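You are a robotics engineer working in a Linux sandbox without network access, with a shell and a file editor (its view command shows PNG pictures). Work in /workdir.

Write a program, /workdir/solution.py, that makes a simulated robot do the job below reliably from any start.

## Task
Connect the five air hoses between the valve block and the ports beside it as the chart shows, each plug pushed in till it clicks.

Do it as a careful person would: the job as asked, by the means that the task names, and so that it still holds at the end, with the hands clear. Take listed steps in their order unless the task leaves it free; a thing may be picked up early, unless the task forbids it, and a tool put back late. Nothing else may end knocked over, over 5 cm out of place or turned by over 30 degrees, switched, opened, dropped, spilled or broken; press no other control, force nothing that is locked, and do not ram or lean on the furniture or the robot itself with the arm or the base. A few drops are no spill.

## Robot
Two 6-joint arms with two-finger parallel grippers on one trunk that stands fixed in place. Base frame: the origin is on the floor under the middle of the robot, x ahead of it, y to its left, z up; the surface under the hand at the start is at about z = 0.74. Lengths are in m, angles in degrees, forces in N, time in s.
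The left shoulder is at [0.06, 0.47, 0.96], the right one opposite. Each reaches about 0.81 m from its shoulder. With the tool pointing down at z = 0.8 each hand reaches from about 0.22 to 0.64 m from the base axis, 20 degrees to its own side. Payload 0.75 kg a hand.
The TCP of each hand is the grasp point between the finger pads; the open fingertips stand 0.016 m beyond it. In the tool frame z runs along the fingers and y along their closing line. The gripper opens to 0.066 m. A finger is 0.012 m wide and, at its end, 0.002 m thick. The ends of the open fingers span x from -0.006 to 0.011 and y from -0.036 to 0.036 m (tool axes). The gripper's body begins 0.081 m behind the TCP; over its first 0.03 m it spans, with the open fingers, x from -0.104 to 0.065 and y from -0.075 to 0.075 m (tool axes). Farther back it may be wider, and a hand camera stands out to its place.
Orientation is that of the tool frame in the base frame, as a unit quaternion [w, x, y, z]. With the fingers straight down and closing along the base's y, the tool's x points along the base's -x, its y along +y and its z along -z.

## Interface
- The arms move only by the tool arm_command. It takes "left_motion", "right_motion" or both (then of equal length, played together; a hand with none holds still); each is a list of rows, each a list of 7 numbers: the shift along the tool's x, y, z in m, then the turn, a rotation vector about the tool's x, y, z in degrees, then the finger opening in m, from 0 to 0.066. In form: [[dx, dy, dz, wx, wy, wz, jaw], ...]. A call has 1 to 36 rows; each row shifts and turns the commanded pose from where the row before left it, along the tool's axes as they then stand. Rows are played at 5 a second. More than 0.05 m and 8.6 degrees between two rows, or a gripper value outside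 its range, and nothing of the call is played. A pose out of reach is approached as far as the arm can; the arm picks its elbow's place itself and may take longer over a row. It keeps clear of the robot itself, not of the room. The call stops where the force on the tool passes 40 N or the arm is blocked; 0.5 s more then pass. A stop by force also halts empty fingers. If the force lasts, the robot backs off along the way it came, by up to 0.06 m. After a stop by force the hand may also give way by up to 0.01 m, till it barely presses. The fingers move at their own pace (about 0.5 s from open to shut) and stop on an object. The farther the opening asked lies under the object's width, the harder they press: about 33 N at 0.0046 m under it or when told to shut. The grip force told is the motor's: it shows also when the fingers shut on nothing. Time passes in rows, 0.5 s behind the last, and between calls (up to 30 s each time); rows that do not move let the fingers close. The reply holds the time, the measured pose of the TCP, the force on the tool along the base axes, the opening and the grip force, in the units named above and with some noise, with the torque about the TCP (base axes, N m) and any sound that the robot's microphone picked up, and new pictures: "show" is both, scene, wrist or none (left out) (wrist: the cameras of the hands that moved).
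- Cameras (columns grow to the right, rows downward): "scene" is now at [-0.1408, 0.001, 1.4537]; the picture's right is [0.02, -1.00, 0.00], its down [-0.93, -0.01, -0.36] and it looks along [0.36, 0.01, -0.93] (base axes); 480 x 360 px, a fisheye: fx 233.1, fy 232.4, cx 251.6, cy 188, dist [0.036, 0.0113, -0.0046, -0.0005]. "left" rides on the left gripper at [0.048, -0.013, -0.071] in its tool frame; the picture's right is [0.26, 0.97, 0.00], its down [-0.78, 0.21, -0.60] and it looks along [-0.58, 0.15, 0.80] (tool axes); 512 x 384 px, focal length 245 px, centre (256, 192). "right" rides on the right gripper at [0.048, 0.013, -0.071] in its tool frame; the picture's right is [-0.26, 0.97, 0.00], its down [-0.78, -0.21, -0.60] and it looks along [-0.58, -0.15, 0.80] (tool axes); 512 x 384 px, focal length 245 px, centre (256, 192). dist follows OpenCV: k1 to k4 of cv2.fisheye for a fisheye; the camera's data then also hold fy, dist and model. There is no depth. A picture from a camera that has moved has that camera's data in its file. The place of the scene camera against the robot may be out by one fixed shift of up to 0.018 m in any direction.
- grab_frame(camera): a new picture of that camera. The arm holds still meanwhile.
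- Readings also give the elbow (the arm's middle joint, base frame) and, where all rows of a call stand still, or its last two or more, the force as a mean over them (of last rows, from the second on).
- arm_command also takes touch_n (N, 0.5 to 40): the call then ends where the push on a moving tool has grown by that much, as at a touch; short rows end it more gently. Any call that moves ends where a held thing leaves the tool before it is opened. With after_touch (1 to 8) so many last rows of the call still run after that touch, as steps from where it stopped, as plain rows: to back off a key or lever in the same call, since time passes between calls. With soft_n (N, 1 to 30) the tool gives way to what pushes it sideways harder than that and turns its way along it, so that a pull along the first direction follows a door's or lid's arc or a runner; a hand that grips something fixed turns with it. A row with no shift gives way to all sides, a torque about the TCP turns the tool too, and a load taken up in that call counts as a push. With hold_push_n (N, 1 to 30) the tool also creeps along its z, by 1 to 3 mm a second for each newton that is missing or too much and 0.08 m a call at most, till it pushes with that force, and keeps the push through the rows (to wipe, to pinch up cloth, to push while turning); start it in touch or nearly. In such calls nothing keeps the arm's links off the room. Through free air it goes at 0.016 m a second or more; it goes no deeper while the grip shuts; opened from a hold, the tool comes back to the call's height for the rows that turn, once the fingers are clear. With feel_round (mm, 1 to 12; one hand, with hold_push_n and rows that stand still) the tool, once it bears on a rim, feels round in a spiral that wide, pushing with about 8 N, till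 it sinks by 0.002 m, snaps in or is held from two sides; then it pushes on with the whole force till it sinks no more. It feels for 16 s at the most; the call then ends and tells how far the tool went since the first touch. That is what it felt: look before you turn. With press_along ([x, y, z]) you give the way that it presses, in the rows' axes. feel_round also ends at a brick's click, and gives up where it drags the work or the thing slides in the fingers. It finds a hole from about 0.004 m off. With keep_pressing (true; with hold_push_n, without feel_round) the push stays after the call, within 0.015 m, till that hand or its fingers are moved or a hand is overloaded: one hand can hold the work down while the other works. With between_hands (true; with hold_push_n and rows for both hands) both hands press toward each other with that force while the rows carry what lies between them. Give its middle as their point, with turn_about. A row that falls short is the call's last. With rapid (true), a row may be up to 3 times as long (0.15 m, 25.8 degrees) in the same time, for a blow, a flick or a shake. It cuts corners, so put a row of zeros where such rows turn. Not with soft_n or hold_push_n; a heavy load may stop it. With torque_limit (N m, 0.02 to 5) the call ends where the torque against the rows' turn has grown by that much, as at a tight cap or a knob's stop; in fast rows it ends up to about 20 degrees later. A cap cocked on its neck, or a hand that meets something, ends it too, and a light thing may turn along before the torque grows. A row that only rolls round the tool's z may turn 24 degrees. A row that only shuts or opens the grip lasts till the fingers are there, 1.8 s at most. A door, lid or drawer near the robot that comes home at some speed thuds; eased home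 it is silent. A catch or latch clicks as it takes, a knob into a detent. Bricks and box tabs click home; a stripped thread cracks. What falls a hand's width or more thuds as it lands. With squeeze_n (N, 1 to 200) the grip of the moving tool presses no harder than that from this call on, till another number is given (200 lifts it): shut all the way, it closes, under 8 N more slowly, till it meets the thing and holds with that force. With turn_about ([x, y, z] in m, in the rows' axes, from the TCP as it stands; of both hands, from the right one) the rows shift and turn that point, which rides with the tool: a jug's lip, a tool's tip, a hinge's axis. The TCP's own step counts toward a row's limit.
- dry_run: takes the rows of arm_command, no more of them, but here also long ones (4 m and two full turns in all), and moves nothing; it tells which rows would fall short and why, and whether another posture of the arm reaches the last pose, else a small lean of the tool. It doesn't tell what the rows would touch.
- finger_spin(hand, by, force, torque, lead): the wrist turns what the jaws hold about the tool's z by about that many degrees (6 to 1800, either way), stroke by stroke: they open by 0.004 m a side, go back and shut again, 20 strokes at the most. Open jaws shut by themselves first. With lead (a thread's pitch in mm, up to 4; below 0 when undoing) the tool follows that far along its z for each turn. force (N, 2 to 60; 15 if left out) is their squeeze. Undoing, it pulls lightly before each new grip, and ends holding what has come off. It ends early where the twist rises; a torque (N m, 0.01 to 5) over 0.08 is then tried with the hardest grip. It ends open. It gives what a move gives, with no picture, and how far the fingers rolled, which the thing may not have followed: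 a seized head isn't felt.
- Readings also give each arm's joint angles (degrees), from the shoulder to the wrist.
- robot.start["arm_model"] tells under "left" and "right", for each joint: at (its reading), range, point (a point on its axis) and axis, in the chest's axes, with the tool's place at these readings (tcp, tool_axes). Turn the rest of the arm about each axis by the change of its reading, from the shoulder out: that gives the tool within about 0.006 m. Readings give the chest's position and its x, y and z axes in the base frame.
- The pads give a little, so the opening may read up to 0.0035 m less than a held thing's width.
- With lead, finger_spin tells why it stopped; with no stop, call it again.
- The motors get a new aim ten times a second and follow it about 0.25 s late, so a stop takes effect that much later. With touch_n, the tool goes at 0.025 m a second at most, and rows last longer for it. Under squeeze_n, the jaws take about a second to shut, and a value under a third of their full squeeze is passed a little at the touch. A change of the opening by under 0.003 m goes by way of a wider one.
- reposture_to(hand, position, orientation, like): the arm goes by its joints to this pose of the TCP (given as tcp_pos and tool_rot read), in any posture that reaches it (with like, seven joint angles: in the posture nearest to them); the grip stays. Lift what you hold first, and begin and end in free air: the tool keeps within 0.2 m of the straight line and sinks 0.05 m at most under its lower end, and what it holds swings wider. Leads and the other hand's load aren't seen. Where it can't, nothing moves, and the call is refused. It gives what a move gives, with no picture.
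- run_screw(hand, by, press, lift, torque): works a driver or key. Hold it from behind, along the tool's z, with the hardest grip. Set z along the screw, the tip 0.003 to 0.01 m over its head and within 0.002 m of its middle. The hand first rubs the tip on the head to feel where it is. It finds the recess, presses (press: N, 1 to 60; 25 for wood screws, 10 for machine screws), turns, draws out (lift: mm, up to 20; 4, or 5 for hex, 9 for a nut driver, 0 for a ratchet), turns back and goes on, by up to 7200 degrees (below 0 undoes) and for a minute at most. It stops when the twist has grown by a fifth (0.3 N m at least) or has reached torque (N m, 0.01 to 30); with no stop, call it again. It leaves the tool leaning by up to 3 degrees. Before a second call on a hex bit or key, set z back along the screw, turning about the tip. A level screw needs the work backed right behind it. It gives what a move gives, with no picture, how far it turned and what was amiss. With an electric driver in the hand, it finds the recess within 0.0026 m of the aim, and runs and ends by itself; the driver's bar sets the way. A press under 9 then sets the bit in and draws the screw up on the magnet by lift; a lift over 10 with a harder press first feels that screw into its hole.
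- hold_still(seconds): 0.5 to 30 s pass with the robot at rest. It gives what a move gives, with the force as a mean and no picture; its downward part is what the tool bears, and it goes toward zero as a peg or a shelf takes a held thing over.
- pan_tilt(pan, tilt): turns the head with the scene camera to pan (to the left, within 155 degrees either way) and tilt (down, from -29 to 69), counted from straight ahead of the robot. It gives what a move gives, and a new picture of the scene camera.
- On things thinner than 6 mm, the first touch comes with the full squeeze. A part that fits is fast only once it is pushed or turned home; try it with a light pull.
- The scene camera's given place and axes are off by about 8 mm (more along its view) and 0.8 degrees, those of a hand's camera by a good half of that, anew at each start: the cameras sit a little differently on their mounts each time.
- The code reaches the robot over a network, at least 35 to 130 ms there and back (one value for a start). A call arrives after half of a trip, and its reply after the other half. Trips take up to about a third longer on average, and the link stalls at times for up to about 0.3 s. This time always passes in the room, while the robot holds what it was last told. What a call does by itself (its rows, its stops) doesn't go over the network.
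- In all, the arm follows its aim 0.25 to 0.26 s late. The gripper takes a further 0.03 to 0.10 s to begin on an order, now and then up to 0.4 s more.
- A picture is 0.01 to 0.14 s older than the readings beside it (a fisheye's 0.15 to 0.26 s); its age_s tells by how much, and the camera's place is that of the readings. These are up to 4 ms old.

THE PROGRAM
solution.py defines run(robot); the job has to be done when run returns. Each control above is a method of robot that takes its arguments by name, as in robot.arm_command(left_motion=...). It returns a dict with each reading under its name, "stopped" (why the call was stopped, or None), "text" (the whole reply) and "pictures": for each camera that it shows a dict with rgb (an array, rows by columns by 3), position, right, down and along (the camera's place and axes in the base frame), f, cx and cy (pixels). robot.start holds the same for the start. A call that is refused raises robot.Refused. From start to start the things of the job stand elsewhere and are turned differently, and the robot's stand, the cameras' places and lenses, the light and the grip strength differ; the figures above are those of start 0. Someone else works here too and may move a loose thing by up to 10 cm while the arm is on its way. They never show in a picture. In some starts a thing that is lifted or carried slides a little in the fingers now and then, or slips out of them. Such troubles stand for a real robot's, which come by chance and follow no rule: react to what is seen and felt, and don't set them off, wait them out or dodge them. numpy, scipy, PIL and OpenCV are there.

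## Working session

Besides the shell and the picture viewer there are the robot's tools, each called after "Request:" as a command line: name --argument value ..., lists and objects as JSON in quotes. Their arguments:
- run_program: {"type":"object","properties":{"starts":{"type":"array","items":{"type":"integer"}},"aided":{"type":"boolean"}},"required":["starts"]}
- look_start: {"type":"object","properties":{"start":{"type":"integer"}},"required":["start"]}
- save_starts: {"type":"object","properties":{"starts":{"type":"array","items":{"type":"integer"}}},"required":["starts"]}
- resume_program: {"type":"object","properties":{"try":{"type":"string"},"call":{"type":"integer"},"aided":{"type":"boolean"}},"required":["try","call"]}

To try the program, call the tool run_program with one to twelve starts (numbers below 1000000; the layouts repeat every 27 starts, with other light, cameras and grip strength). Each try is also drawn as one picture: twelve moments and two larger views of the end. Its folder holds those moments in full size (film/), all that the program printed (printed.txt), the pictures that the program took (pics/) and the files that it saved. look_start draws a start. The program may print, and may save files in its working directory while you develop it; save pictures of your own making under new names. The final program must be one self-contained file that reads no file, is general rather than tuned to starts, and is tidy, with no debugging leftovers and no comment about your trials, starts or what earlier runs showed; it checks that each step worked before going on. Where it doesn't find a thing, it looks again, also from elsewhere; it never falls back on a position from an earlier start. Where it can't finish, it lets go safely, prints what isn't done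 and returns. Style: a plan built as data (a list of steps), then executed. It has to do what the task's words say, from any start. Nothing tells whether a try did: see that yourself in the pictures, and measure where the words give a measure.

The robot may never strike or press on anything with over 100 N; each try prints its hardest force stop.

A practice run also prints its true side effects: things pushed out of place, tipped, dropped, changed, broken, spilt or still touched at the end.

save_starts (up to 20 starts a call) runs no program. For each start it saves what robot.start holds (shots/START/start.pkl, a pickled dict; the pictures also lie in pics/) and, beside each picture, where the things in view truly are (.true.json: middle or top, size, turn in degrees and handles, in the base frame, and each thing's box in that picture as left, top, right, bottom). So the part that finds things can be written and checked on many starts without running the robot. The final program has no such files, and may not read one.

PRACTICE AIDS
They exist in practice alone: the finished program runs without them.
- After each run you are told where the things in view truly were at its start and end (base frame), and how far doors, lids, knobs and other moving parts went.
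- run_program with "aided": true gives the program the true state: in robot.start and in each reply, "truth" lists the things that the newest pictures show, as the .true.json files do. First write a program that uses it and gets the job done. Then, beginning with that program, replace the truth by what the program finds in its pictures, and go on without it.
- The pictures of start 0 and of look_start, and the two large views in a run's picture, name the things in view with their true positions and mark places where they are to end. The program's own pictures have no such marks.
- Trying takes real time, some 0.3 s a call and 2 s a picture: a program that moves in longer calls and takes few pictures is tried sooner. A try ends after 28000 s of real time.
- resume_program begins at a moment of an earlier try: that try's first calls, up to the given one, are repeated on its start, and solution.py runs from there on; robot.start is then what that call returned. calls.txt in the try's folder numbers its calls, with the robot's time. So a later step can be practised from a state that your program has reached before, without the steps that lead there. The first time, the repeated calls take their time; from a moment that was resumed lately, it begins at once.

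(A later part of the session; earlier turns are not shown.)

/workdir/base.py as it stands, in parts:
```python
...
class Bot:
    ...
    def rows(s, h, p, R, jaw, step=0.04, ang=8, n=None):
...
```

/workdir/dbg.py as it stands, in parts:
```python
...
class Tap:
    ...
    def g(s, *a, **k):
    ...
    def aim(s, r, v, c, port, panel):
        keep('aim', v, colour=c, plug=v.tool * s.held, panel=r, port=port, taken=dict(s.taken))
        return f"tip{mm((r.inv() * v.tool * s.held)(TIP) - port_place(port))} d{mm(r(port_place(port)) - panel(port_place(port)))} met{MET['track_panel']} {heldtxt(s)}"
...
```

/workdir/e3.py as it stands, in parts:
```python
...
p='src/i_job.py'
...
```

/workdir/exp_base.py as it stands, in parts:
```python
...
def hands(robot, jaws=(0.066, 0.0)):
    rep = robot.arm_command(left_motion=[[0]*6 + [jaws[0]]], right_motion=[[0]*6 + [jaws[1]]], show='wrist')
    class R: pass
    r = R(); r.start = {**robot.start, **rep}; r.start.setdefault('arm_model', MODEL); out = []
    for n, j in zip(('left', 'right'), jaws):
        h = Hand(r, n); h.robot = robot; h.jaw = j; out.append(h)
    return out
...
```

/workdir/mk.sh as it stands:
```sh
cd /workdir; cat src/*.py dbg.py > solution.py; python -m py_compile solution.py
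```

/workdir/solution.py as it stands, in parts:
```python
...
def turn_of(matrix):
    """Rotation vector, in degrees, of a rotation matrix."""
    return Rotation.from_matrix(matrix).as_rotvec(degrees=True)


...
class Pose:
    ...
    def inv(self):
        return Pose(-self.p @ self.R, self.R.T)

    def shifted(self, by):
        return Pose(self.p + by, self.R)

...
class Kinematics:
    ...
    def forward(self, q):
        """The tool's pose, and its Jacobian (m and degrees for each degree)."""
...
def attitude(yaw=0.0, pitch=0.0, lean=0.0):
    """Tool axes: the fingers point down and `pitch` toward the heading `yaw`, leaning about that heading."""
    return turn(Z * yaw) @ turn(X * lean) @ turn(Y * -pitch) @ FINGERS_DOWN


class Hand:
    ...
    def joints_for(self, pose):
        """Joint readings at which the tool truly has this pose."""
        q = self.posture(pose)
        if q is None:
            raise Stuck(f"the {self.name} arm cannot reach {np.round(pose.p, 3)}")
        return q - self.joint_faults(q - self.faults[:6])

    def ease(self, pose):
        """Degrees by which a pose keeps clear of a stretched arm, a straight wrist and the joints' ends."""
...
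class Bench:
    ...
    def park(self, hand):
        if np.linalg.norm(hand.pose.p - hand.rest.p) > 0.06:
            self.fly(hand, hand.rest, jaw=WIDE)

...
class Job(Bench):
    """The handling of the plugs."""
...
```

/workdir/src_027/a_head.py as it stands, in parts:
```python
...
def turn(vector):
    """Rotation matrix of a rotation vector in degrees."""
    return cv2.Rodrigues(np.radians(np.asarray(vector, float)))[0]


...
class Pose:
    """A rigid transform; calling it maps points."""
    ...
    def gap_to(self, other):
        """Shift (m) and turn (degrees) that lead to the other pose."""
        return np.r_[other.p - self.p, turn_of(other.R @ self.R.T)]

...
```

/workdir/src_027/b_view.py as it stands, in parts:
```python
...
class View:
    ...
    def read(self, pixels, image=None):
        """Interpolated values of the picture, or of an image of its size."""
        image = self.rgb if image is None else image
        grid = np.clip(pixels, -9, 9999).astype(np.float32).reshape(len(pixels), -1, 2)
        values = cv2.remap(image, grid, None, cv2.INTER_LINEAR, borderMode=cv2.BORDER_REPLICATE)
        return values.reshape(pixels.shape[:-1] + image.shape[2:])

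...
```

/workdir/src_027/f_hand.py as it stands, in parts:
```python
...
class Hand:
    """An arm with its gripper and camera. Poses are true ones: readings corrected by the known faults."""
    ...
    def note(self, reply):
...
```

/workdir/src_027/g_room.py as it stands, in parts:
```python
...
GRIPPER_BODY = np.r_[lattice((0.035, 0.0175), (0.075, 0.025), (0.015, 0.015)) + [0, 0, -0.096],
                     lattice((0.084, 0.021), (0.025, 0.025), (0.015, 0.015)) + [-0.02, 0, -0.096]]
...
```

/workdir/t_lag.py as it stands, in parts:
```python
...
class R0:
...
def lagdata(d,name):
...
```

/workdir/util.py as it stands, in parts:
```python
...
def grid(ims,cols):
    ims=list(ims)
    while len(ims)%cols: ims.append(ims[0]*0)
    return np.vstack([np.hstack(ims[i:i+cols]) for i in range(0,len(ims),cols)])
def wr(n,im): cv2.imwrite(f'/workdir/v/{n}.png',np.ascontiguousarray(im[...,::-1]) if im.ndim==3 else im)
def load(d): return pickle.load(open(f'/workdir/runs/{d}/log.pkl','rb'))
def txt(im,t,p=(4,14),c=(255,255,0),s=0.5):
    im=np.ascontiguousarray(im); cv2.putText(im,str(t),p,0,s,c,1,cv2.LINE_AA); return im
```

Request:
run_program --starts '[144]' --aided true

```text
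start 144: the program crashed; ended at 627 s after 191 calls; force stops 0; side effects: none; picture: runs/029_start144/film.png
truly, at the start (base frame, m): blue air hose middle [0.48, 0.098, 0.743]; blue hose plug middle [0.496, 0.33, 0.748], turned 176.0 degrees; blue hose plug middle [0.465, -0.135, 0.748], turned 176.0 degrees; white air hose middle [0.484, -0.045, 0.743]; white hose plug middle [0.498, 0.188, 0.748], turned 176.0 degrees; white hose plug middle [0.468, -0.278, 0.748], turned 176.0 degrees; red air hose middle [0.379, -0.128, 0.744]; red hose plug middle [0.344, 0.102, 0.748], turned -167.0 degrees; red hose plug middle [0.404, -0.36, 0.748], turned -174.0 degrees; green air hose middle [0.305, -0.1, 0.743]; green hose plug middle [0.318, 0.132, 0.748], turned 177.0 degrees; green hose plug middle [0.291, -0.333, 0.748], turned 176.0 degrees; yellow air hose middle [0.35, 0.049, 0.744]; yellow hose plug middle [0.417, 0.271, 0.748], turned 165.0 degrees; yellow hose plug middle [0.246, -0.157, 0.748], turned 142.0 degrees
truly, at the end (base frame, m): blue air hose middle [0.413, 0.056, 0.744]; blue hose plug middle [0.372, 0.283, 0.748], turned -179.0 degrees; blue hose plug middle [0.465, -0.17, 0.748], turned -173.0 degrees; white air hose middle [0.445, -0.083, 0.745]; white hose plug middle [0.408, 0.145, 0.748], turned 178.0 degrees; white hose plug middle [0.467, -0.31, 0.748], turned 175.0 degrees; red air hose middle [0.379, -0.128, 0.744]; red hose plug middle [0.344, 0.102, 0.748], turned -167.0 degrees; red hose plug middle [0.404, -0.36, 0.748], turned -174.0 degrees; green air hose middle [0.305, -0.1, 0.743]; green hose plug middle [0.318, 0.132, 0.748], turned 177.0 degrees; green hose plug middle [0.291, -0.333, 0.748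], turned 176.0 degrees; yellow air hose middle [0.35, 0.049, 0.744]; yellow hose plug middle [0.417, 0.271, 0.748], turned 165.0 degrees; yellow hose plug middle [0.246, -0.157, 0.748], turned 142.0 degrees; red-banded pack middle [0.307, -0.574, 0.765], turned 0.0 degrees
path("solution.py")["run"](Robot())
  File "solution.py", line 1932, in run
    main(TAP); print('real', round(time.time() - t0), 'cpu', round(time.process_time()))
    ~~~~^^^^^
  File "solution.py", line 1808, in run
    if execute(job, PREPARATION):
       ~~~~~~~^^^^^^^^^^^^^^^^^^
  File "solution.py", line 1801, in execute
    if not job.attempt(getattr(job, action), *arguments) and essential:
           ~~~~~~~~~~~^^^^^^^^^^^^^^^^^^^^^^^^^^^^^^^^^^
  File "solution.py", line 1730, in attempt
    action(*arguments)
    ~~~~~~^^^^^^^^^^^^
  File "solution.py", line 1747, in gather
    near = [(colour, plug) for colour, plugs in self.survey(list(TINTS)).items() for plug in plugs
                                                ~~~~~~~~~~~^^^^^^^^^^^^^
  File "solution.py", line 1204, in survey
    for colour, quality, plug in self.search_from(station, colours):
                                 ~~~~~~~~~~~~~~~~^^^^^^^^^^^^^^^^^^
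  File "solution.py", line 1862, in g
    try: r = f(s, *a, **k)
             ~^^^^^^^^^^^^
  File "solution.py", line 1190, in search_from
    view = self.look_down(station)
  File "solution.py", line 1154, in look_down
    view = self.look_from(station, 0)
  File "solution.py", line 1862, in g
    try: r = f(s, *a, **k)
             ~^^^^^^^^^^^^
  File "solution.py", line 1121, in look_from
    return self.travel(hand, max(poses, key=lambda pose: min(hand.ease(pose), 0)), jaw=WIDE, look=True)
           ~~~~~~~~~~~^^^^^^^^^^^^^^^^^^^^^^^^^^^^^^^^^^^^^^^^^^^^^^^^^^^^^^^^^^^^^^^^^^^^^^^^^^^^^^^^^
  File "solution.py", line 1049, in travel
    return self.fly(hand, pose, up, **options)
           ~~~~~~~~^^^^^^^^^^^^^^^^^^^^^^^^^^^
  File "solution.py", line 1058, in fly
    return hand.go(pose, via, **options)
           ~~~~~~~^^^^^^^^^^^^^^^^^^^^^^
  File "solution.py", line 1862, in g
    try: r = f(s, *a, **k)
             ~^^^^^^^^^^^^
  File "solution.py", line 864, in go
    stopped = self.play(aims, rest + look, show="wrist" if look else "none")
  File "solution.py", line 826, in play
    self.note(self.robot.arm_command(**motion, **options, show=show if first + 36 >= len(rows) else "none"))
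              ~~~~~~~~~~~~~~~~~~~~~~^^^^^^^^^^^^^^^^^^^^^^^^^^^^^^^^^^^^^^^^^^^^^^^^^^^^^^^^^^^^^^^^^^^^^^^
  File "solution.py", line 1827, in f
    if len(s.log) > LIMIT: raise RuntimeError('call limit of the harness')
                           ^^^^^^^^^^^^^^^^^^^^^^^^^^^^^^^^^^^^^^^^^^^^^^^
RuntimeError: call limit of the harness
```

```bash
cd /workdir && grep -v search_from runs/029_start144/out.txt | cut -c1-200 | head -70
```

```text
  18  calibrate -> right n7 panel [ 0.5127 -0.0189  0.7824] 0.2 f244.4 mount[ 44.6  15.1 -69.5] faults[ 0.7  0.2  0.6 -0.9 -2.8  1.4  0.3] max[0.9 0.5 0.7 0.1 0.3 0.2]
  26  calibrate -> left n6 panel [ 0.5121 -0.0177  0.7816] 0.2 f243.9 mount[ 46.1 -14.8 -68.6] faults[-0.   0.5  0.2 -0.7 -0.7  0.8  0.3] max[0.5 0.5 0.6 0.2 0.2 0.2]
  26  read_chart ()
  30  read_chart -> [('white', '1', 'SUCK'), ('blue', '2', 'FOLD'), ('red', '3', 'BACK'), ('yellow', '4', 'EJECT'), ('green', '5', 'BLOW')]
  37  pick (yellow <-264 -139 7.7 h-130 t-0>)
  37    choose -> (False G(r f0 p0 l8 j29 room195 ease11))
  39    spot_plug -> <-264 -136 11.1 h-128 t-0> crowd0.00 err[ 1.8  0.7 -0.4] 1 tilt90
  39    choose -> (False G(r f0 p0 l8 j29 room195 ease9))
  41    go -> False off[-1.1  0.5 10.1] 0 F[0.6 0.  2.3] open0.029
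  trouble: something is in the fingers' way
  41  let_go ()
  41  pick (blue <-44 -116 7.8 h-100 t-0>)
  41    choose -> (False G(r f180 p22 l-16 j29 room8 ease11))
  44    go ->  off[-0.1  1.2 10.3] 0 F[-4.1 -2.4  2.2] open0.036
  44    spot_plug -> <-46 -113 10.6 h-95 t3> crowd0.08 err[ 0.9  2.6 -0.8] -1 tilt90
  44    choose -> (False G(r f180 p22 l-16 j29 room5 ease15))
  44    slide_for -> SLIDE
  45    go ->  off[-1.5 -0.3  8.9] 0 F[-4.3 -2.6  1.9] open0.0288
  46    go -> False off[0.8 0.4 8.9] 1 F[ 0.  -1.1  1.9] open0.0288
  trouble: something is in the fingers' way
  46  let_go ()
  46  pick (white <-42 -257 8.1 h-90 t1>)
  46    pick_by_hose (white <-42 -257 8.1 h-90 t1>)
  48      go ->  off[-2.1 -0.8 11.1] 0 F[-2.2 -2.6  0. ] open0.066
  48      choose -> (<-38 -210 6.0 h90 t0>)
  48      choose -> (False G(r f0 p0 l-24 j19 room12 ease18))
  49      go ->  off[-1.8 -1.5  9.7] 0 F[-2.5 -1.9  1.5] open0.036
  49      spot_hose -> <-39 -210 6.0 h90 t0>
  49      choose -> (False G(r f0 p0 l-24 j19 room13 ease18))
  50      go ->  off[-0.8 -0.1 10.5] 0 F[-3.  -1.2  2.8] open0.019
  51      go ->  off[ 1.4 -0.1 10.1] 0 F[-3.6 -2.2  1.9] open0.019
  52      go ->  off[1.6 2.4 9.3] 1 F[-1.8 -1.1  2.4] open0.019
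  53      go ->  off[1.7 2.8 8.5] 1 F[-1.6 -1.1  2.6] open0.019
  54      go ->  off[2.  2.  7.5] 1 F[-1.3 -2.   1.8] open0.019
  55      go ->  off[2.4 1.9 7.7] 1 F[0.5 0.3 1.3] open0.019
  56      go -> False off[0.6 2.3 8.4] 1 F[-3.6 -2.4  1.3] open0.019
  trouble: something is in the fingers' way
  56  let_go ()
  56  pick (white <-27 119 7.7 h-90 t-1>)
  56    choose -> (False G(l f0 p10 l32 j29 room13 ease16))
  58    go ->  off[-1.  -0.6 10.2] 0 F[ 2.5 -0.2 -1.8] open0.066
  trouble: the white plug is no longer where it was seen
  59  let_go ()
  59  pick (blue <-14 348 7.3 h89 t-0>)
  59    pick_by_hose (blue <-14 348 7.3 h89 t-0>)
  61      choose -> (<-18 303 6.0 h90 t0>)
  61      choose -> (False G(l f180 p18 l16 j19 room8 ease13))
  62      spot_hose -> <-18 303 6.0 h90 t0>
  62      choose -> (False G(l f180 p18 l8 j19 room3 ease24))
  64      go -> False off[ 1.3 -0.7  3.1] 0 F[-3.4  1.   5.6] open0.0192
  68      close_on -> open0.0036
  69  pick -> False held[45.6  4.6 -6.4] p-18 metNone open0.0036 err[13.4 52.8 12.7] 5 tilt71
  69  set_down (blue)
  73  set_down -> <-136 300 8.0 h89 t0>
  78  go ->  off[-1.7 -0.5 10.5] 0 F[-3.3 -3.6 -0.7] open0.066
  79  go ->  off[-0.3 -1.8  8.8] 0 F[3.6 1.2 0.6] open0.066
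  80  go ->  off[-2.1 -0.5 10.6] 0 F[-3.8 -5.9 -2. ] open0.066
  80  pick (yellow <-264 -139 7.6 h-130 t0>)
  80    choose -> (False G(r f0 p0 l8 j29 room195 ease11))
  81    go ->  off[-1.4 -1.7 10.8] 0 F[-1.7 -2.2  2.5] open0.036
  81    spot_plug -> <-264 -137 9.5 h-127 t1> crowd0.00 err[ 1.3 -0.1 -1.9] 1 tilt90
  81    choose -> (False G(r f0 p0 l8 j29 room193 ease8))
  82    go ->  off[-1.3 -1.3  9.4] 0 F[-1.6 -3.4  2.2] open0.029
  83    go -> False off[ 1.3  1.7 10.4] 0 F[-1.4 -1.6  1.5] open0.029
  trouble: something is in the fingers' way
  83  let_go ()
  83  pick (white <-47 -218 7.6 h86 t-0>)
  83    choose -> (False G(r f0 p0 l-24 j29 room19 ease20))
  85    go ->  off[-0.7 -0.6 11.2] 0 F[-2.6 -2.2  0.8] open0.036
  85    spot_plug -> <-43 -254 9.3 h-95 t2> crowd0.00 err[ 2.2  4.2 -2. ] -1 tilt90
```

```bash
cd /workdir && cat t_lag.py; cat util.py | head -30; ls runs/*/log.pkl | wc -l; du -sh runs; df -h /workdir | tail -1
```

```text
from lib import *
class R0:
    def __init__(s,st): s.start=st
def lagdata(d,name):
    L=load(d); h=Hand(R0(L[0][2]),name); aim=h.read; good=True; out=[]; qa=h.q.copy(); last=np.zeros(6)
    for i,(n,k,r) in enumerate(L[1:],1):
        if n=='reposture_to' and k['hand']==name:
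            w,x,y,z=k['orientation']; aim=Pose(k['position'],Rotation.from_quat([x,y,z,w]).as_matrix()); good=True; h.note(r); continue
        rows=k.get(name+'_motion')
        if n!='arm_command' or not rows: continue
        q0=h.q.copy(); h.note(r); qs=[]
        for row in rows:
            aim=aim*Pose(row[:3],turn(row[3:6])); qa=h.arm.refine(qa,aim); qs.append(qa)
        if r['stopped'] or 'hold_push_n' in k:
            good=bool(r['stopped']) and 'measured one' in r['stopped']; aim=h.read; qa=h.q.copy(); continue
        if good: out.append(dict(i=i,q0=q0,q=h.q.copy(),qs=np.array(qs),p=h.read.p,F=h.force,M=np.array(r[name+'_moment']),touch='touch_n' in k,jaw=rows[-1][6],J=h.arm.forward(h.q)[1]))
    return out
if __name__=='__main__':
    ims=[]
    for d in sys.argv[1:]:
        for name in ('left','right'):
            D=[x for x in lagdata(d,name) if x['p'][2]>0.772]
            for j in range(3):
                im=np.full((240,320,3),255,np.uint8)
                for y in range(-2,3): cv2.line(im,(0,120-y*50),(320,120-y*50),(200,200,200) if y else (0,0,0),1)
                for x in np.arange(.2,.7,.1): cv2.line(im,(int((x-.15)*600),0),(int((x-.15)*600),240),(200,200,200),1)
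                for x in D:
                    mv=x['q'][j]-x['q0'][j]; e=x['qs'][-1][j]-x['q'][j]; reach=-np.degrees(x['J'][2,1])
                    u=np.r_[x['q0'][j]+e,x['qs'][:,j]]; dq=np.diff(u); dq=dq[np.abs(dq)>1e-2]
                    s=np.sign(dq[-1]) if len(dq) else 0
                    cv2.circle(im,(int((reach-.15)*600),int(120-e*50)),2,(255,0,0) if s>0 else (0,0,255),-1 if abs(mv)>1 else 1)
                ims.append(txt(im,f'{d} {name} j{j+1}',c=(0,0,0)))
    wr('lag',grid(ims,3))
import numpy as np, cv2, pickle, glob
from scipy.spatial.transform import Rotation as Rot
np.set_printoptions(precision=4, suppress=True, linewidth=160)
def axes(p): return np.array([p['right'],p['down'],p['along']])
def proj(p,X):
    c=(np.asarray(X)-p['position'])@axes(p).T
    if 'dist' in p:
        r=np.hypot(c[...,0],c[...,1])+1e-12; th=np.arctan2(r,c[...,2]); k=p['dist']
        td=th*(1+k[0]*th**2+k[1]*th**4+k[2]*th**6+k[3]*th**8)
        return np.stack([p['cx']+p['f']*td*c[...,0]/r,p['cy']+p['fy']*td*c[...,1]/r],-1)
    z=np.maximum(c[...,2],1e-4)
    return np.stack([p['cx']+p['f']*c[...,0]/z,p['cy']+p['f']*c[...,1]/z],-1)
def ray(p,u):
    d=np.array([(u[0]-p['cx'])/p['f'],(u[1]-p['cy'])/p['f'],1])@axes(p); return d/np.linalg.norm(d)
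def ortho(p,x0,x1,y0,y1,z,res):
    xs=np.arange(x1,x0,-res); ys=np.arange(y1,y0,-res)
    X=np.stack([*np.meshgrid(xs,ys,indexing='ij'),np.full((len(xs),len(ys)),z)],-1)
    u=proj(p,X).astype(np.float32)
    return cv2.remap(p['rgb'],u[...,0],u[...,1],cv2.INTER_CUBIC)
def grid(ims,cols):
    ims=list(ims)
    while len(ims)%cols: ims.append(ims[0]*0)
    return np.vstack([np.hstack(ims[i:i+cols]) for i in range(0,len(ims),cols)])
def wr(n,im): cv2.imwrite(f'/workdir/v/{n}.png',np.ascontiguousarray(im[...,::-1]) if im.ndim==3 else im)
def load(d): return pickle.load(open(f'/workdir/runs/{d}/log.pkl','rb'))
def txt(im,t,p=(4,14),c=(255,255,0),s=0.5):
    im=np.ascontiguousarray(im); cv2.putText(im,str(t),p,0,s,c,1,cv2.LINE_AA); return im
89
12G	runs
/dev/vda        252G   13G   69G  16% /
```

```bash
cd /workdir && sh mk.sh && cat lib.py | head -20 && cat > t_sag0.py <<'E'
from t_lag import *
import os
out={}
for f in sorted(glob.glob('runs/*/log.pkl')):
    d=f.split('/')[1]
    if int(d[:3])<14: continue
    try:
        L0=load(d)
        import t_lag; t_lag.load=lambda _:L0
        for name in ('left','right'):
            out[d,name]=[{k:v for k,v in x.items()} for x in lagdata(d,name)[:260]]
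    except Exception as e: print(d,e)
pickle.dump(out,open('lag.pkl','wb'))
E
time python t_sag0.py
```

```text
import glob,sys
for _f in sorted(glob.glob('/workdir/src/*.py')): exec(compile(open(_f).read(),_f,'exec'))
from util import grid,wr,load,txt,pickle
from base import q2m
def draw(view,sets,box=None,sc=3,gam=0.7,up=True):
    "sets: list of (points3d, colour)"
    im=(255*(np.asarray(view.rgb)/255.)**gam).astype(np.uint8)
    x0,y0,x1,y1=box or (0,0,im.shape[1],im.shape[0])
    im=cv2.warpAffine(im,np.array([[sc,0,(0.5-x0)*sc-0.5],[0,sc,(0.5-y0)*sc-0.5]],float),(int((x1-x0)*sc),int((y1-y0)*sc)),flags=cv2.INTER_CUBIC)
    for P,c in sets:
        if len(P)==0: continue
        for u in (view.project(P)-[x0,y0]+0.5)*sc-0.5:
            if np.abs(u).max()<1e4: cv2.circle(im,(int(round(u[0])),int(round(u[1]))),1 if sc>1.6 else 0,c,-1)
    return np.ascontiguousarray(im[::-1,::-1]) if up else im
def around(view,p,r=50):
    u=np.rint(view.project(p)).astype(int); return (u[0]-r,u[1]-r,u[0]+r,u[1]+r)
def shape_step(items,get,set_,sig,eps=1e-7):
    "items: (view,outline,pose,expected,spread,pivot). One Gauss-Newton step on shared shape parameters."
    x=np.array(get(),float); n=len(x); H=np.diag(1/np.array(sig)**2.); g=np.zeros(n); rs=[]
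    for view,outline,pose,expected,spread,pivot in items:
real	4m29.629s
user	4m9.303s
sys	0m4.703s
```

```bash
cd /workdir && cat > t_sag1.py <<'E'
import pickle,numpy as np
np.set_printoptions(precision=2,suppress=True,linewidth=170)
D=pickle.load(open('lag.pkl','rb')); rows=[]
for (d,name),X in D.items():
    res=[]
    for j in range(6):
        A=[];b=[]
        for x in X:
            if x['p'][2]<0.80 or x['touch'] or x['jaw']<0.01 or len(x['qs'])<6: continue
            u=x['qs'][:,j]; dq=np.diff(u); dq=dq[np.abs(dq)>1e-2]
            if not len(dq): continue
            s=np.sign(dq[-1]); k=len(dq)
            while k and np.sign(dq[k-1])==s: k-=1
            if abs(dq[k:].sum())<2.5: continue
            lv=np.degrees(x['J'][2,j]); A.append([lv,s*abs(lv) if j in(1,2) else s]); b.append(u[-1]-x['q'][j])
        if len(b)<8: res+= [np.nan]*3; continue
        A=np.array(A); b=np.array(b); c=np.linalg.solve(A.T@A+1e-6*np.eye(2),A.T@b); res+=[*c,np.std(b-A@c)]
    rows.append((d,name,np.array(res)))
R=np.array([r[2] for r in rows])
for j in range(6):
    print('joint',j+1,'sag',np.nanpercentile(R[:,3*j],[0,5,25,50,75,95,100]),'fric',np.nanpercentile(R[:,3*j+1],[0,5,25,50,75,95,100]),'res',np.nanmedian(R[:,3*j+2]).round(2))
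seen=set()
for d,n,r in sorted(rows,key=lambda r:r[2][3] if r[2][3]==r[2][3] else 0):
    key=(d[4:],n)
    if key in seen or r[3]!=r[3]: continue
    seen.add(key); print(d[9:]+n[0],r[[3,4,6,7]],end=' | ')
E
python t_sag1.py
```

```text
joint 1 sag [0. 0. 0. 0. 0. 0. 0.] fric [-0.04  0.    0.07  0.11  0.14  0.2   0.45] res 0.17
joint 2 sag [-0.16  1.79  1.99  2.15  2.45  3.19  3.96] fric [0.4  1.23 1.39 1.51 1.59 1.87 2.17] res 0.23
joint 3 sag [-0.73  0.36  1.1   1.42  1.77  2.34  3.39] fric [-0.07  0.68  1.11  1.38  1.56  1.86  2.18] res 0.35
joint 4 sag [-5.39 -0.82  0.67  1.78  3.13  5.06 10.61] fric [-0.09  0.02  0.07  0.1   0.14  0.2   0.27] res 0.19
joint 5 sag [-5.29 -3.43 -0.99  0.49  2.14  4.29  7.6 ] fric [0.02 0.07 0.11 0.15 0.2  0.31 0.46] res 0.25
joint 6 sag [-282.03  -61.21   -4.72   10.49   28.68   76.56  169.03] fric [-0.05  0.01  0.08  0.12  0.16  0.23  0.32] res 0.27
0l [-0.16  1.93  3.39  2.18] | 144r [0.71 2.17 0.64 1.93] | 17l [1.62 1.59 2.36 1.56] | 122l [1.64 1.49 2.32 1.85] | 3r [1.7  1.25 1.94 1.29] | 12r [1.75 1.39 1.86 1.69] | 17r [1.78 1.34 2.03 1.66] | 2r [1.79 1.51 2.27 1.91] | 21l [1.81 1.55 2.2  1.14] | 4r [1.81 1.17 2.05 1.6 ] | 24l [1.82 1.18 2.18 1.28] | 21r [1.87 1.55 1.99 1.28] | 16l [1.87 1.52 2.18 1.45] | 1l [1.9  1.56 1.63 1.82] | 7r [1.91 1.45 1.57 1.63] | 3l [1.91 1.43 1.79 1.31] | 19r [1.92 1.51 2.47 1.41] | 124r [1.92 1.63 2.49 1.9 ] | 18r [1.93 1.64 3.19 1.97] | 115r [1.94 1.43 1.56 1.52] | 24r [1.95 1.56 1.72 1.45] | 14r [1.95 1.19 1.87 0.75] | 119r [1.98 1.37 1.91 1.62] | 11r [1.99 1.45 1.95 1.87] | 26r [1.99 1.52 1.89 1.57] | 8r [2.   1.67 1.28 1.52] | 10r [2.   1.68 1.38 1.7 ] | 5l [2.01 1.48 1.68 1.47] | 123l [2.01 1.32 0.81 1.56] | 12l [2.01 1.14 1.44 1.08] | 125l [2.02 1.55 1.86 1.52] | 6r [2.02 1.66 1.66 1.84] | 23l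 [2.04 1.42 2.07 1.22] | 4l [2.05 1.43 1.94 1.42] | 18l [2.07 1.52 1.56 1.47] | 26l [2.08 1.59 1.64 1.53] | 5r [2.09 1.58 1.12 1.49] | 124l [2.09 1.35 1.15 1.21] | 11l [2.1  1.55 1.88 1.7 ] | 121r [2.14 1.48 1.54 1.27] | 20l [2.17 1.22 1.67 0.69] | 20r [2.2  1.5  1.32 1.01] | 6l [2.21 1.37 2.13 1.4 ] | 19l [2.24 1.63 1.78 1.12] | 8l [2.27 1.51 0.94 1.17] | 22l [2.27 1.3  2.72 1.47] | 15r [2.28 1.31 1.17 0.78] | 125r [2.29 1.62 1.5  1.41] | 10l [2.3  1.61 1.66 1.26] | 9l [2.31 1.5  1.49 1.38] | 16r [2.34 1.3  0.63 0.3 ] | 2l [2.39 1.53 1.32 1.23] | 13l [2.39 1.45 1.1  1.2 ] | 25r [2.41 1.58 1.52 1.66] | 22r [2.42 1.54 1.37 1.46] | 123r [2.43 1.45 0.72 1.38] | 144l [2.46 1.52 1.04 1.11] | 25l [2.46 1.45 1.33 0.84] | 7l [2.47 1.59 1.81 1.52] | 13r [2.49 1.57 1.4  1.12] | 120r [2.51 1.31 0.42 0.83] | 9r [2.51 1.59 1.09 1.02] | 122r [ 2.52  0.98  0.19 -0.07] | 119l [2.59 1.63 0.36 1.64] | 14l [2.6  1.58 1.31 1.22] | 23r [2.94 1.56 1.3  0.5 ] | 0r [3.01 1.86 0.45 1.29] | 120l [3.01 1.68 1.21 0.96] | 115l [3.09 1.51 1.64 1.3 ] | 1r [3.28 1.24 0.33 0.16] | 121l [3.41 1.3  0.81 0.89] | 15l [ 3.76  1.46 -0.73  1.01] | 
```

```bash
cd /workdir && python - <<'E'
from t_lag import *
L=load('029_start144')
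h=Hand(R0(L[0][2]),'right'); aim=h.read
for i,(n,k,r) in enumerate(L[:48]):
    if n=='reposture_to' and k['hand']=='right':
        w,x,y,z=k['orientation']; aim=Pose(k['position'],Rotation.from_quat([x,y,z,w]).as_matrix()); print(i,'rep',r['text'][-300:].replace('\n',' | '))
    rows=k.get('right_motion')
    if not rows and not(n=='reposture_to' and k['hand']=='right'): continue
    for row in rows or []: aim=aim*Pose(row[:3],turn(row[3:6]))
    h.note(r); g=aim.gap_to(h.read)
    extra=[l for l in r['text'].split('\n') if not l.startswith(('left_','right_','time','chest','head'))]
    print(i,len(rows or []),r['time'],h.read.p.round(3),(g[:3]*1000).round(1),g[3:].round(1),extra[:2])
E
```

```text
1 rep ment: [0.11, -0.06, -0.03] | right_opening: 0.066 | right_grasp_force: 0.1 | right_joint angles: [50.2, 6.1, 0.0, 82.2, 0.0, 92.5, 50.0] | right_elbow: [0.1192, -0.4, 1.252] | chest position: [-0.0001, -0.0001, 0.96] | chest axes: [[1.0, 0.0, 0.0], [0.0, 1.0, 0.0], [0.0, 0.0, 1.0]] | head pan, tilt: [-18.1, 68.8]
1 0 0.8 [ 0.309 -0.172  1.061] [ 0.3  0.3 -8.2] [-1.   0.8  0. ] []
2 9 3.2 [ 0.33  -0.352  0.98 ] [ 0.1 -0.8 -5.7] [-0.5  1.   0.2] ["right joints allow a turn about the tool's z of: [170.0, -180.0]"]
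3 3 4.4 [ 0.33 -0.35  0.98] [-2.7 -3.4 -5.8] [-0.4  0.8  0.2] ["right joints allow a turn about the tool's z of: [170.0, -180.0]"]
4 3 5.7 [ 0.33  -0.349  0.98 ] [-1.6 -1.9 -4.5] [-0.1  0.6  0.1] ["right joints allow a turn about the tool's z of: [160.0, -180.0]"]
11 16 25.7 [ 0.369 -0.078  0.881] [-2.9 -4.5 -7.1] [-0.9  0.6 -0.4] ["right joints allow a turn about the tool's z of: [80.0, -260.0]"]
12 8 29.4 [ 0.438 -0.117  0.854] [-4.1 -5.  -7.1] [-0.9  1.  -0.2] ["right joints allow a turn about the tool's z of: [80.0, -260.0]"]
13 10 33.0 [ 0.449 -0.085  0.9  ] [-3.2 -1.4 -7.8] [-0.9  0.7  0.4] ["right joints allow a turn about the tool's z of: [80.0, -260.0]"]
14 6 35.9 [ 0.476 -0.146  0.911] [-1.5 -2.5 -7.1] [-0.8  0.8 -0. ] ["right joints allow a turn about the tool's z of: [110.0, -240.0]"]
15 11 39.8 [ 0.455 -0.222  0.885] [ -3.7  -1.7 -14.3] [-1.   1.8 -0.1] ["right joints allow a turn about the tool's z of: [160.0, -180.0]"]
16 10 44.0 [ 0.443 -0.202  0.891] [ -2.3  -3.1 -13.9] [-1.2  1.6 -0.2] ["right joints allow a turn about the tool's z of: [180.0, -160.0]"]
17 12 48.3 [ 0.456 -0.052  0.915] [-1.8 -1.9 -8. ] [-0.8  0.9  0. ] ["right joints allow a turn about the tool's z of: [160.0, -180.0]"]
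18 9 52.2 [ 0.469 -0.11   0.85 ] [ -3.7  -2.4 -20. ] [-1.5  1.7 -0. ] ["right joints allow a turn about the tool's z of: [110.0, -230.0]"]
19 14 59.5 [ 0.293 -0.382  0.983] [ 1.  -0.2 -2.9] [-0.3  0.5 -0.2] ["right joints allow a turn about the tool's z of: [150.0, -190.0]"]
30 13 102.5 [ 0.293 -0.099  1.024] [-2.6 -3.4 -6.9] [-1.2  0.6  0.1] ["right joints allow a turn about the tool's z of: [110.0, -230.0]"]
31 12 106.0 [ 0.293 -0.383  0.984] [ 1.  -0.1 -3.1] [-0.3  0.5  0.1] ["right joints allow a turn about the tool's z of: [150.0, -190.0]"]
35 15 122.7 [ 0.311 -0.027  0.957] [-1.6 -2.2 -6.2] [-0.9  0.6  0.2] ["right joints allow a turn about the tool's z of: [120.0, -220.0]"]
36 10 128.4 [ 0.31  -0.187  0.955] [-0.9 -1.4 -9.7] [-1.4  1.3 -0.3] ["right joints allow a turn about the tool's z of: [130.0, -210.0]"]
37 9 133.8 [ 0.307 -0.343  0.955] [-0.9 -1.3 -4.6] [-0.7  1.2  0. ] ["right joints allow a turn about the tool's z of: [160.0, -190.0]"]
38 36 145.5 [ 0.25  -0.206  0.924] [-3.2 -5.6 -4.8] [-1.   0.8 -0.5] ["right joints allow a turn about the tool's z of: [280.0, -60.0]"]
39 19 149.9 [ 0.243 -0.163  0.802] [-3.6 -4.7 -2.6] [-0.8  0.3  0.3] ["right joints allow a turn about the tool's z of: [330.0, -10.0]"]
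40 4 151.8 [ 0.246 -0.162  0.779] [-1.5 -0.9 -0.4] [-0.2  0.3 -0. ] ["right joints allow a turn about the tool's z of: [330.0, -10.0]"]
41 8 154.0 [ 0.246 -0.162  0.774] [-3.1 -0.5  9.1] [-0.1  0.4  0.3] ["right joints allow a turn about the tool's z of: [330.0, -10.0]"]
42 4 156.7 [ 0.247 -0.164  0.773] [-2.4 -2.   7.8] [-0.3  0.3 -0.1] ["right joints allow a turn about the tool's z of: [330.0, -10.0]"]
43 36 164.6 [ 0.428 -0.135  0.893] [-7.5 -3.5  1.4] [-0.9  1.   0.3] ["right joints allow a turn about the tool's z of: [230.0, -120.0]"]
44 5 166.2 [ 0.453 -0.137  0.811] [-6.4 -2.4  1.8] [-0.9  0.9  0.3] ["right joints allow a turn about the tool's z of: [230.0, -120.0]"]
45 5 168.3 [ 0.456 -0.135  0.787] [-7.2 -2.7  2.6] [-0.8  1.1  0.4] ["right joints allow a turn about the tool's z of: [230.0, -110.0]"]
46 11 171.1 [ 0.462 -0.135  0.774] [-6.2 -2.6  3. ] [-0.5  0.8  0.5] ["right joints allow a turn about the tool's z of: [230.0, -110.0]"]
47 4 172.7 [ 0.462 -0.136  0.773] [-5.8 -4.   2.7] [-0.8  0.9 -0.1] ["right joints allow a turn about the tool's z of: [230.0, -110.0]"]
```

```bash
cd /workdir && python - <<'E'
from util import *
L=load('029_start144')
for i in (40,41,42):
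    n,k,r=L[i]; print({a:b for a,b in k.items() if 'motion' not in a}); print(np.round(k['right_motion'],4)); print('\n'.join(l for l in r['text'].split('\n') if not l.startswith(('left_','chest','head')))); print([a for a in r if not a.startswith(('left','right'))])
print(L[0][2]['arm_model']['right']['range'])
E
```

```text
{'show': 'none'}
[[-0.0025  0.0003  0.0093 -0.1658 -0.2319 -0.9157  0.029 ]
 [ 0.0001 -0.0003  0.0085 -0.0199  0.0012 -0.704   0.029 ]
 [ 0.0014 -0.0004  0.0079  0.031   0.1727 -0.6671  0.029 ]
 [ 0.      0.      0.      0.      0.      0.      0.029 ]]
time: 151.8
right_tcp_pos: [0.2461, -0.1622, 0.7787]
right_tool_rot: [0.069, 0.896, 0.439, 0.018]
right_contact_force: [-0.2, 1.4, 1.8]
right_moment: [-0.12, 0.07, -0.09]
right_opening: 0.029
right_grasp_force: 0.1
right_joint angles: [63.1, 24.6, 0.0, 116.1, -11.1, 43.0, -160.8]
right_elbow: [0.141, -0.3109, 1.2079]
right joints allow a turn about the tool's z of: [330.0, -10.0]
['stopped', 'text', 'time', 'chest position', 'chest axes', 'head pan, tilt', 'truth', 'pictures']
{'touch_n': 15, 'show': 'none'}
[[ 0.      0.0001  0.0018  0.0409  0.0065  0.2106  0.029 ]
 [ 0.0001 -0.      0.0021 -0.0371  0.0049  0.0861  0.029 ]
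 [ 0.0001 -0.      0.0021 -0.0357  0.0056 -0.0212  0.029 ]
 [ 0.0001 -0.      0.0021 -0.0343  0.0062 -0.021   0.029 ]
 [ 0.0001 -0.0001  0.0021 -0.0328  0.0068 -0.0208  0.029 ]
 [ 0.0001 -0.0001  0.0021 -0.0313  0.0074 -0.0206  0.029 ]
 [ 0.0003  0.      0.002  -0.026   0.0236 -0.0023  0.029 ]
 [ 0.      0.      0.      0.      0.      0.      0.029 ]]
time: 154.0
right_tcp_pos: [0.2464, -0.1625, 0.7741]
right_tool_rot: [0.069, 0.895, 0.44, 0.018]
right_contact_force: [0.6, 0.0, 2.3]
right_moment: [-0.11, 0.11, -0.07]
right_opening: 0.029
right_grasp_force: 0.1
right_joint angles: [62.9, 25.2, 0.0, 116.1, -11.2, 42.3, -160.9]
right_elbow: [0.1429, -0.3081, 1.2059]
right joints allow a turn about the tool's z of: [330.0, -10.0]
['stopped', 'text', 'time', 'chest position', 'chest axes', 'head pan, tilt', 'truth', 'pictures']
{'show': 'none'}
[[0.    0.    0.    0.    0.    0.    0.066]
 [0.    0.    0.    0.    0.    0.    0.066]
 [0.    0.    0.    0.    0.    0.    0.066]
 [0.    0.    0.    0.    0.    0.    0.066]]
time: 156.7
right_tcp_pos: [0.2471, -0.164, 0.7728]
right_tool_rot: [0.071, 0.897, 0.437, 0.018]
right_contact_force: [-0.7, -2.8, 2.6]
right_mean force: [-0.28, -0.56, 1.86]
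right_moment: [0.15, -0.05, 0.03]
right_opening: 0.066
right_grasp_force: 0.0
right_joint angles: [62.9, 25.4, 0.0, 116.2, -11.6, 42.2, -160.2]
right_elbow: [0.143, -0.308, 1.205]
right joints allow a turn about the tool's z of: [330.0, -10.0]
['stopped', 'text', 'time', 'chest position', 'chest axes', 'head pan, tilt', 'truth', 'pictures']
[[-175.0, 175.0], [-104.0, 70.0], [0.0, 0.0], [2.0, 178.0], [-175.0, 175.0], [-105.0, 126.0], [-175.0, 175.0]]
```

```bash
cd /workdir && grep -l "out of reach" runs/0[12]*/out.txt runs/0[12]*/printed.txt; sed -n 36,48p runs/029_start144/calls.txt; cat src/*.py > solution.py; cat >> solution.py <<'E'


def run(robot):
    st = robot.start
    print(st['right_tcp_pos'], st['right_joint angles'])
    for d in (0.004, 0.008, 0.014, 0.02, 0.03):
        r = robot.dry_run(right_motion=[[0, 0, d / 4, 0, 0, 0, 0.029]] * 4)
        print(d, r['text'][-500:], {k: v for k, v in r.items() if k not in ('text', 'truth')})
    raise SystemExit('experiment')
E
```

```text
runs/021_start11/out.txt
runs/026_start115/printed.txt
runs/028_start130/printed.txt
runs/028_start144/printed.txt
36 128.4 s arm_command
37 133.8 s arm_command
38 145.5 s arm_command
39 149.9 s arm_command
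40 151.8 s arm_command
41 154.0 s arm_command
42 156.7 s arm_command
43 164.6 s arm_command
44 166.2 s arm_command
45 168.3 s arm_command
46 171.1 s arm_command
47 172.7 s arm_command
48 177.5 s arm_command
```

Request:
resume_program --try "029_start144" --call 40 --aided true

```text
start 144: the program crashed; ended at 152 s after 5 calls; force stops 0; side effects: none; picture: runs/030_start144/film.png
truly, at the start (base frame, m): blue air hose middle [0.48, 0.098, 0.743]; blue hose plug middle [0.496, 0.33, 0.748], turned 176.0 degrees; blue hose plug middle [0.465, -0.135, 0.748], turned 176.0 degrees; white air hose middle [0.484, -0.045, 0.743]; white hose plug middle [0.498, 0.188, 0.748], turned 176.0 degrees; white hose plug middle [0.468, -0.278, 0.748], turned 176.0 degrees; red air hose middle [0.379, -0.128, 0.744]; red hose plug middle [0.344, 0.102, 0.748], turned -167.0 degrees; red hose plug middle [0.404, -0.36, 0.748], turned -174.0 degrees; green air hose middle [0.305, -0.1, 0.743]; green hose plug middle [0.318, 0.132, 0.748], turned 177.0 degrees; green hose plug middle [0.291, -0.333, 0.748], turned 176.0 degrees; yellow air hose middle [0.35, 0.049, 0.744]; yellow hose plug middle [0.417, 0.271, 0.748], turned 165.0 degrees; yellow hose plug middle [0.246, -0.157, 0.748], turned 142.0 degrees
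truly, at the end (base frame, m): blue air hose middle [0.48, 0.098, 0.743]; blue hose plug middle [0.496, 0.33, 0.748], turned 176.0 degrees; blue hose plug middle [0.465, -0.135, 0.748], turned 176.0 degrees; white air hose middle [0.484, -0.045, 0.743]; white hose plug middle [0.498, 0.188, 0.748], turned 176.0 degrees; red air hose middle [0.379, -0.128, 0.744]; red hose plug middle [0.344, 0.102, 0.748], turned -167.0 degrees; green air hose middle [0.305, -0.1, 0.743]; green hose plug middle [0.318, 0.132, 0.748], turned 177.0 degrees; green hose plug middle [0.291, -0.333, 0.748], turned 176.0 degrees; yellow air hose middle [0.35, 0.049, 0.744]; yellow hose plug middle [0.417, 0.271, 0.748], turned 165.0 degrees; yellow hose plug middle [0.246, -0.157, 0.748], turned 142.0 degrees; five-cup stack middle [0.52, 0.63, 0.773], turned -115.0 degrees; red-banded pack middle [0.307, -0.574, 0.765], turned 0.0 degrees; stiff clear sleeve middle [0.64, 0.595, 0.819], turned -90.0 degrees
[0.2456, -0.1622, 0.7784] [63.1, 24.6, 0.0, 116.1, -11.1, 43.0, -160.8]
0.004 every row is in reach {'stopped': None, 'every row is in reach': '', 'pictures': {}}
0.008 every row is in reach {'stopped': None, 'every row is in reach': '', 'pictures': {}}
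0.014 right hand would fall short: row 3, 4 (row 3: the arm would meet the robot's body; short by 0.004 m and 0.0 degrees; no clear posture reaches the last pose from here; it does with the tool turned by [9.0, 12.0, 0.0] degrees about the base axes) {'stopped': None, 'right hand would fall short': "row 3, 4 (row 3: the arm would meet the robot's body; short by 0.004 m and 0.0 degrees; no clear posture reaches the last pose from here; it does with the tool turned by [9.0, 12.0, 0.0] degrees about the base axes)", 'pictures': {}}
0.02 right hand would fall short: row 2, 3, 4 (row 2: the arm would meet the robot's body; short by 0.005 m and 0.0 degrees; no clear posture reaches the last pose from here; it does with the tool turned by [9.0, 12.0, 0.0] degrees about the base axes) {'stopped': None, 'right hand would fall short': "row 2, 3, 4 (row 2: the arm would meet the robot's body; short by 0.005 m and 0.0 degrees; no clear posture reaches the last pose from here; it does with the tool turned by [9.0, 12.0, 0.0] degrees about the base axes)", 'pictures': {}}
0.03 right hand would fall short: row 2, 3, 4 (row 2: the arm would meet the robot's body; short by 0.007 m and 0.0 degrees; no clear posture reaches the last pose from here; it does with the tool turned by [9.0, 12.0, 0.0] degrees about the base axes) {'stopped': None, 'right hand would fall short': "row 2, 3, 4 (row 2: the arm would meet the robot's body; short by 0.007 m and 0.0 degrees; no clear posture reaches the last pose from here; it does with the tool turned by [9.0, 12.0, 0.0] degrees about the base axes)", 'pictures': {}}
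experiment
```

```bash
cd /workdir && cat src/*.py > solution.py; cat >> solution.py <<'E'


def run(robot):
    import pickle, time
    job = Job(robot); rng = np.random.default_rng(1); out = []; t0 = time.time()
    for hand in job.hands: job.park(hand)
    while len(out) < 700 and time.time() - t0 < 900:
        hand = job.hands[len(out) % 2]
        y = hand.side * rng.uniform(-0.15, 0.5); z = rng.choice([0.745, 0.745, 0.745, 0.78, 0.82, 0.86, 0.91])
        R = attitude(rng.uniform(-180, 180), rng.uniform(-12, 42), rng.uniform(-24, 24))
        first = Pose([0.38, y, z], R)
        if hand.ease(first) < 0 or hand.ease(Pose([0.26, y, z], R)) < 0: continue
        poses = [hand.arm.forward(q)[0] for q in np.linspace(hand.q, hand.joints_for(first.shifted(Z * (0.95 - z))) if hand.ease(first.shifted(Z * (0.95 - z))) > -5 else hand.joints_for(first), 6)[1:]]
        poses += [first.shifted(-X * 0.006 * k) for k in range(31)]
        rows, aim = [], hand.aim
        for p in poses:
            s = aim.inv() * p; aim = p; rows.append([*s.p.tolist(), *turn_of(s.R).tolist(), 0.03])
        try: text = robot.dry_run(**{hand.name + '_motion': rows})['text']
        except robot.Refused as e: text = 'refused ' + str(e)
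        out.append((hand.name, y, z, R, text))
    pickle.dump(out, open('body.pkl', 'wb')); print(len(out), time.time() - t0)
    raise SystemExit('experiment')
E
```

```text
(no output)
```

Request:
run_program --starts '[0]' --aided true

```text
start 0: the program crashed; ended at 45 s after 704 calls; force stops 0; side effects: none; picture: runs/031_start0/film.png
truly, at the start (base frame, m): blue air hose middle [0.455, 0.072, 0.743]; blue hose plug middle [0.475, 0.304, 0.748], turned 173.0 degrees; blue hose plug middle [0.431, -0.159, 0.748], turned 176.0 degrees; white air hose middle [0.461, -0.173, 0.743]; white hose plug middle [0.496, 0.058, 0.748], turned 172.0 degrees; white hose plug middle [0.427, -0.403, 0.748], turned 172.0 degrees; red air hose middle [0.425, 0.092, 0.744]; red hose plug middle [0.377, 0.32, 0.748], turned -167.0 degrees; red hose plug middle [0.481, -0.134, 0.748], turned -165.0 degrees; green air hose middle [0.347, -0.064, 0.743]; green hose plug middle [0.335, 0.168, 0.748], turned -177.0 degrees; green hose plug middle [0.359, -0.297, 0.748], turned -177.0 degrees; yellow air hose middle [0.291, -0.002, 0.743]; yellow hose plug middle [0.286, 0.231, 0.748], turned -179.0 degrees; yellow hose plug middle [0.295, -0.235, 0.748], turned -179.0 degrees
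truly, at the end (base frame, m): blue air hose middle [0.455, 0.072, 0.743]; blue hose plug middle [0.475, 0.304, 0.748], turned 173.0 degrees; blue hose plug middle [0.431, -0.159, 0.748], turned 176.0 degrees; white air hose middle [0.461, -0.173, 0.743]; white hose plug middle [0.496, 0.058, 0.748], turned 172.0 degrees; white hose plug middle [0.427, -0.403, 0.748], turned 172.0 degrees; red air hose middle [0.425, 0.092, 0.744]; red hose plug middle [0.377, 0.32, 0.748], turned -167.0 degrees; red hose plug middle [0.481, -0.134, 0.748], turned -165.0 degrees; green air hose middle [0.347, -0.064, 0.743]; green hose plug middle [0.335, 0.168, 0.748], turned -177.0 degrees; green hose plug middle [0.359, -0.297, 0.748], turned -177.0 degrees; yellow air hose middle [0.291, -0.002, 0.743]; yellow hose plug middle [0.286, 0.231, 0.748], turned -179.0 degrees; yellow hose plug middle [0.295, -0.235, 0.748], turned -179.0 degrees; red-banded pack middle [0.307, -0.574, 0.765], turned 0.0 degrees
700 211.46990275382996
experiment
```

```bash
cd /workdir && cat > t_body.py <<'E'
from lib import *
import re,collections
D=pickle.load(open('runs/031_start0/body.pkl','rb')); S=[]
cnt=collections.Counter()
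for name,y,z,R,t in D:
    m=re.search(r'\(row (\d+): ([^;]*);',t)
    why=m.group(2) if m else t[:40]; k=int(m.group(1))-6 if m else 31
    cnt[why[:60],k>0]+=1
    if k>0: S.append((name,y,z,R,0.38-0.006*(k-0.5),'body' in why))
if __name__=='__main__':
    print(cnt)
    ims=[]
    for zs in ((0.745,),(0.78,0.82),(0.86,0.91)):
      for pt in ([-0.104,0,-0.1],[0,0,-0.2]):
        im=np.full((250,550,3),255,np.uint8)
        for x in (0.1,0.2,0.3): cv2.line(im,(0,int(250-x*700)),(550,int(250-x*700)),(200,200,200),1)
        for name,y,z,R,x,b in S:
            if z not in zs: continue
            P=Pose([x,y,z],R)(np.r_[GRIPPER_BODY,[pt]]); p=P[P[:,0].argmin()]
            cv2.circle(im,(int(275-p[1]*500),int(250-p[0]*700)),2,(255,0,0) if b else (0,0,255),-1)
        ims.append(txt(im,f'{zs} {pt}',c=(0,0,0)))
    wr('a',grid(ims,2))
E
python t_body.py
```

```text
Counter({("the arm would meet the robot's body", True): 485, ('every row is in reach', True): 205, ('joint 6 at its end (1 is at the shoulder)', False): 7, ('joint 6 at its end (1 is at the shoulder)', True): 3})
```

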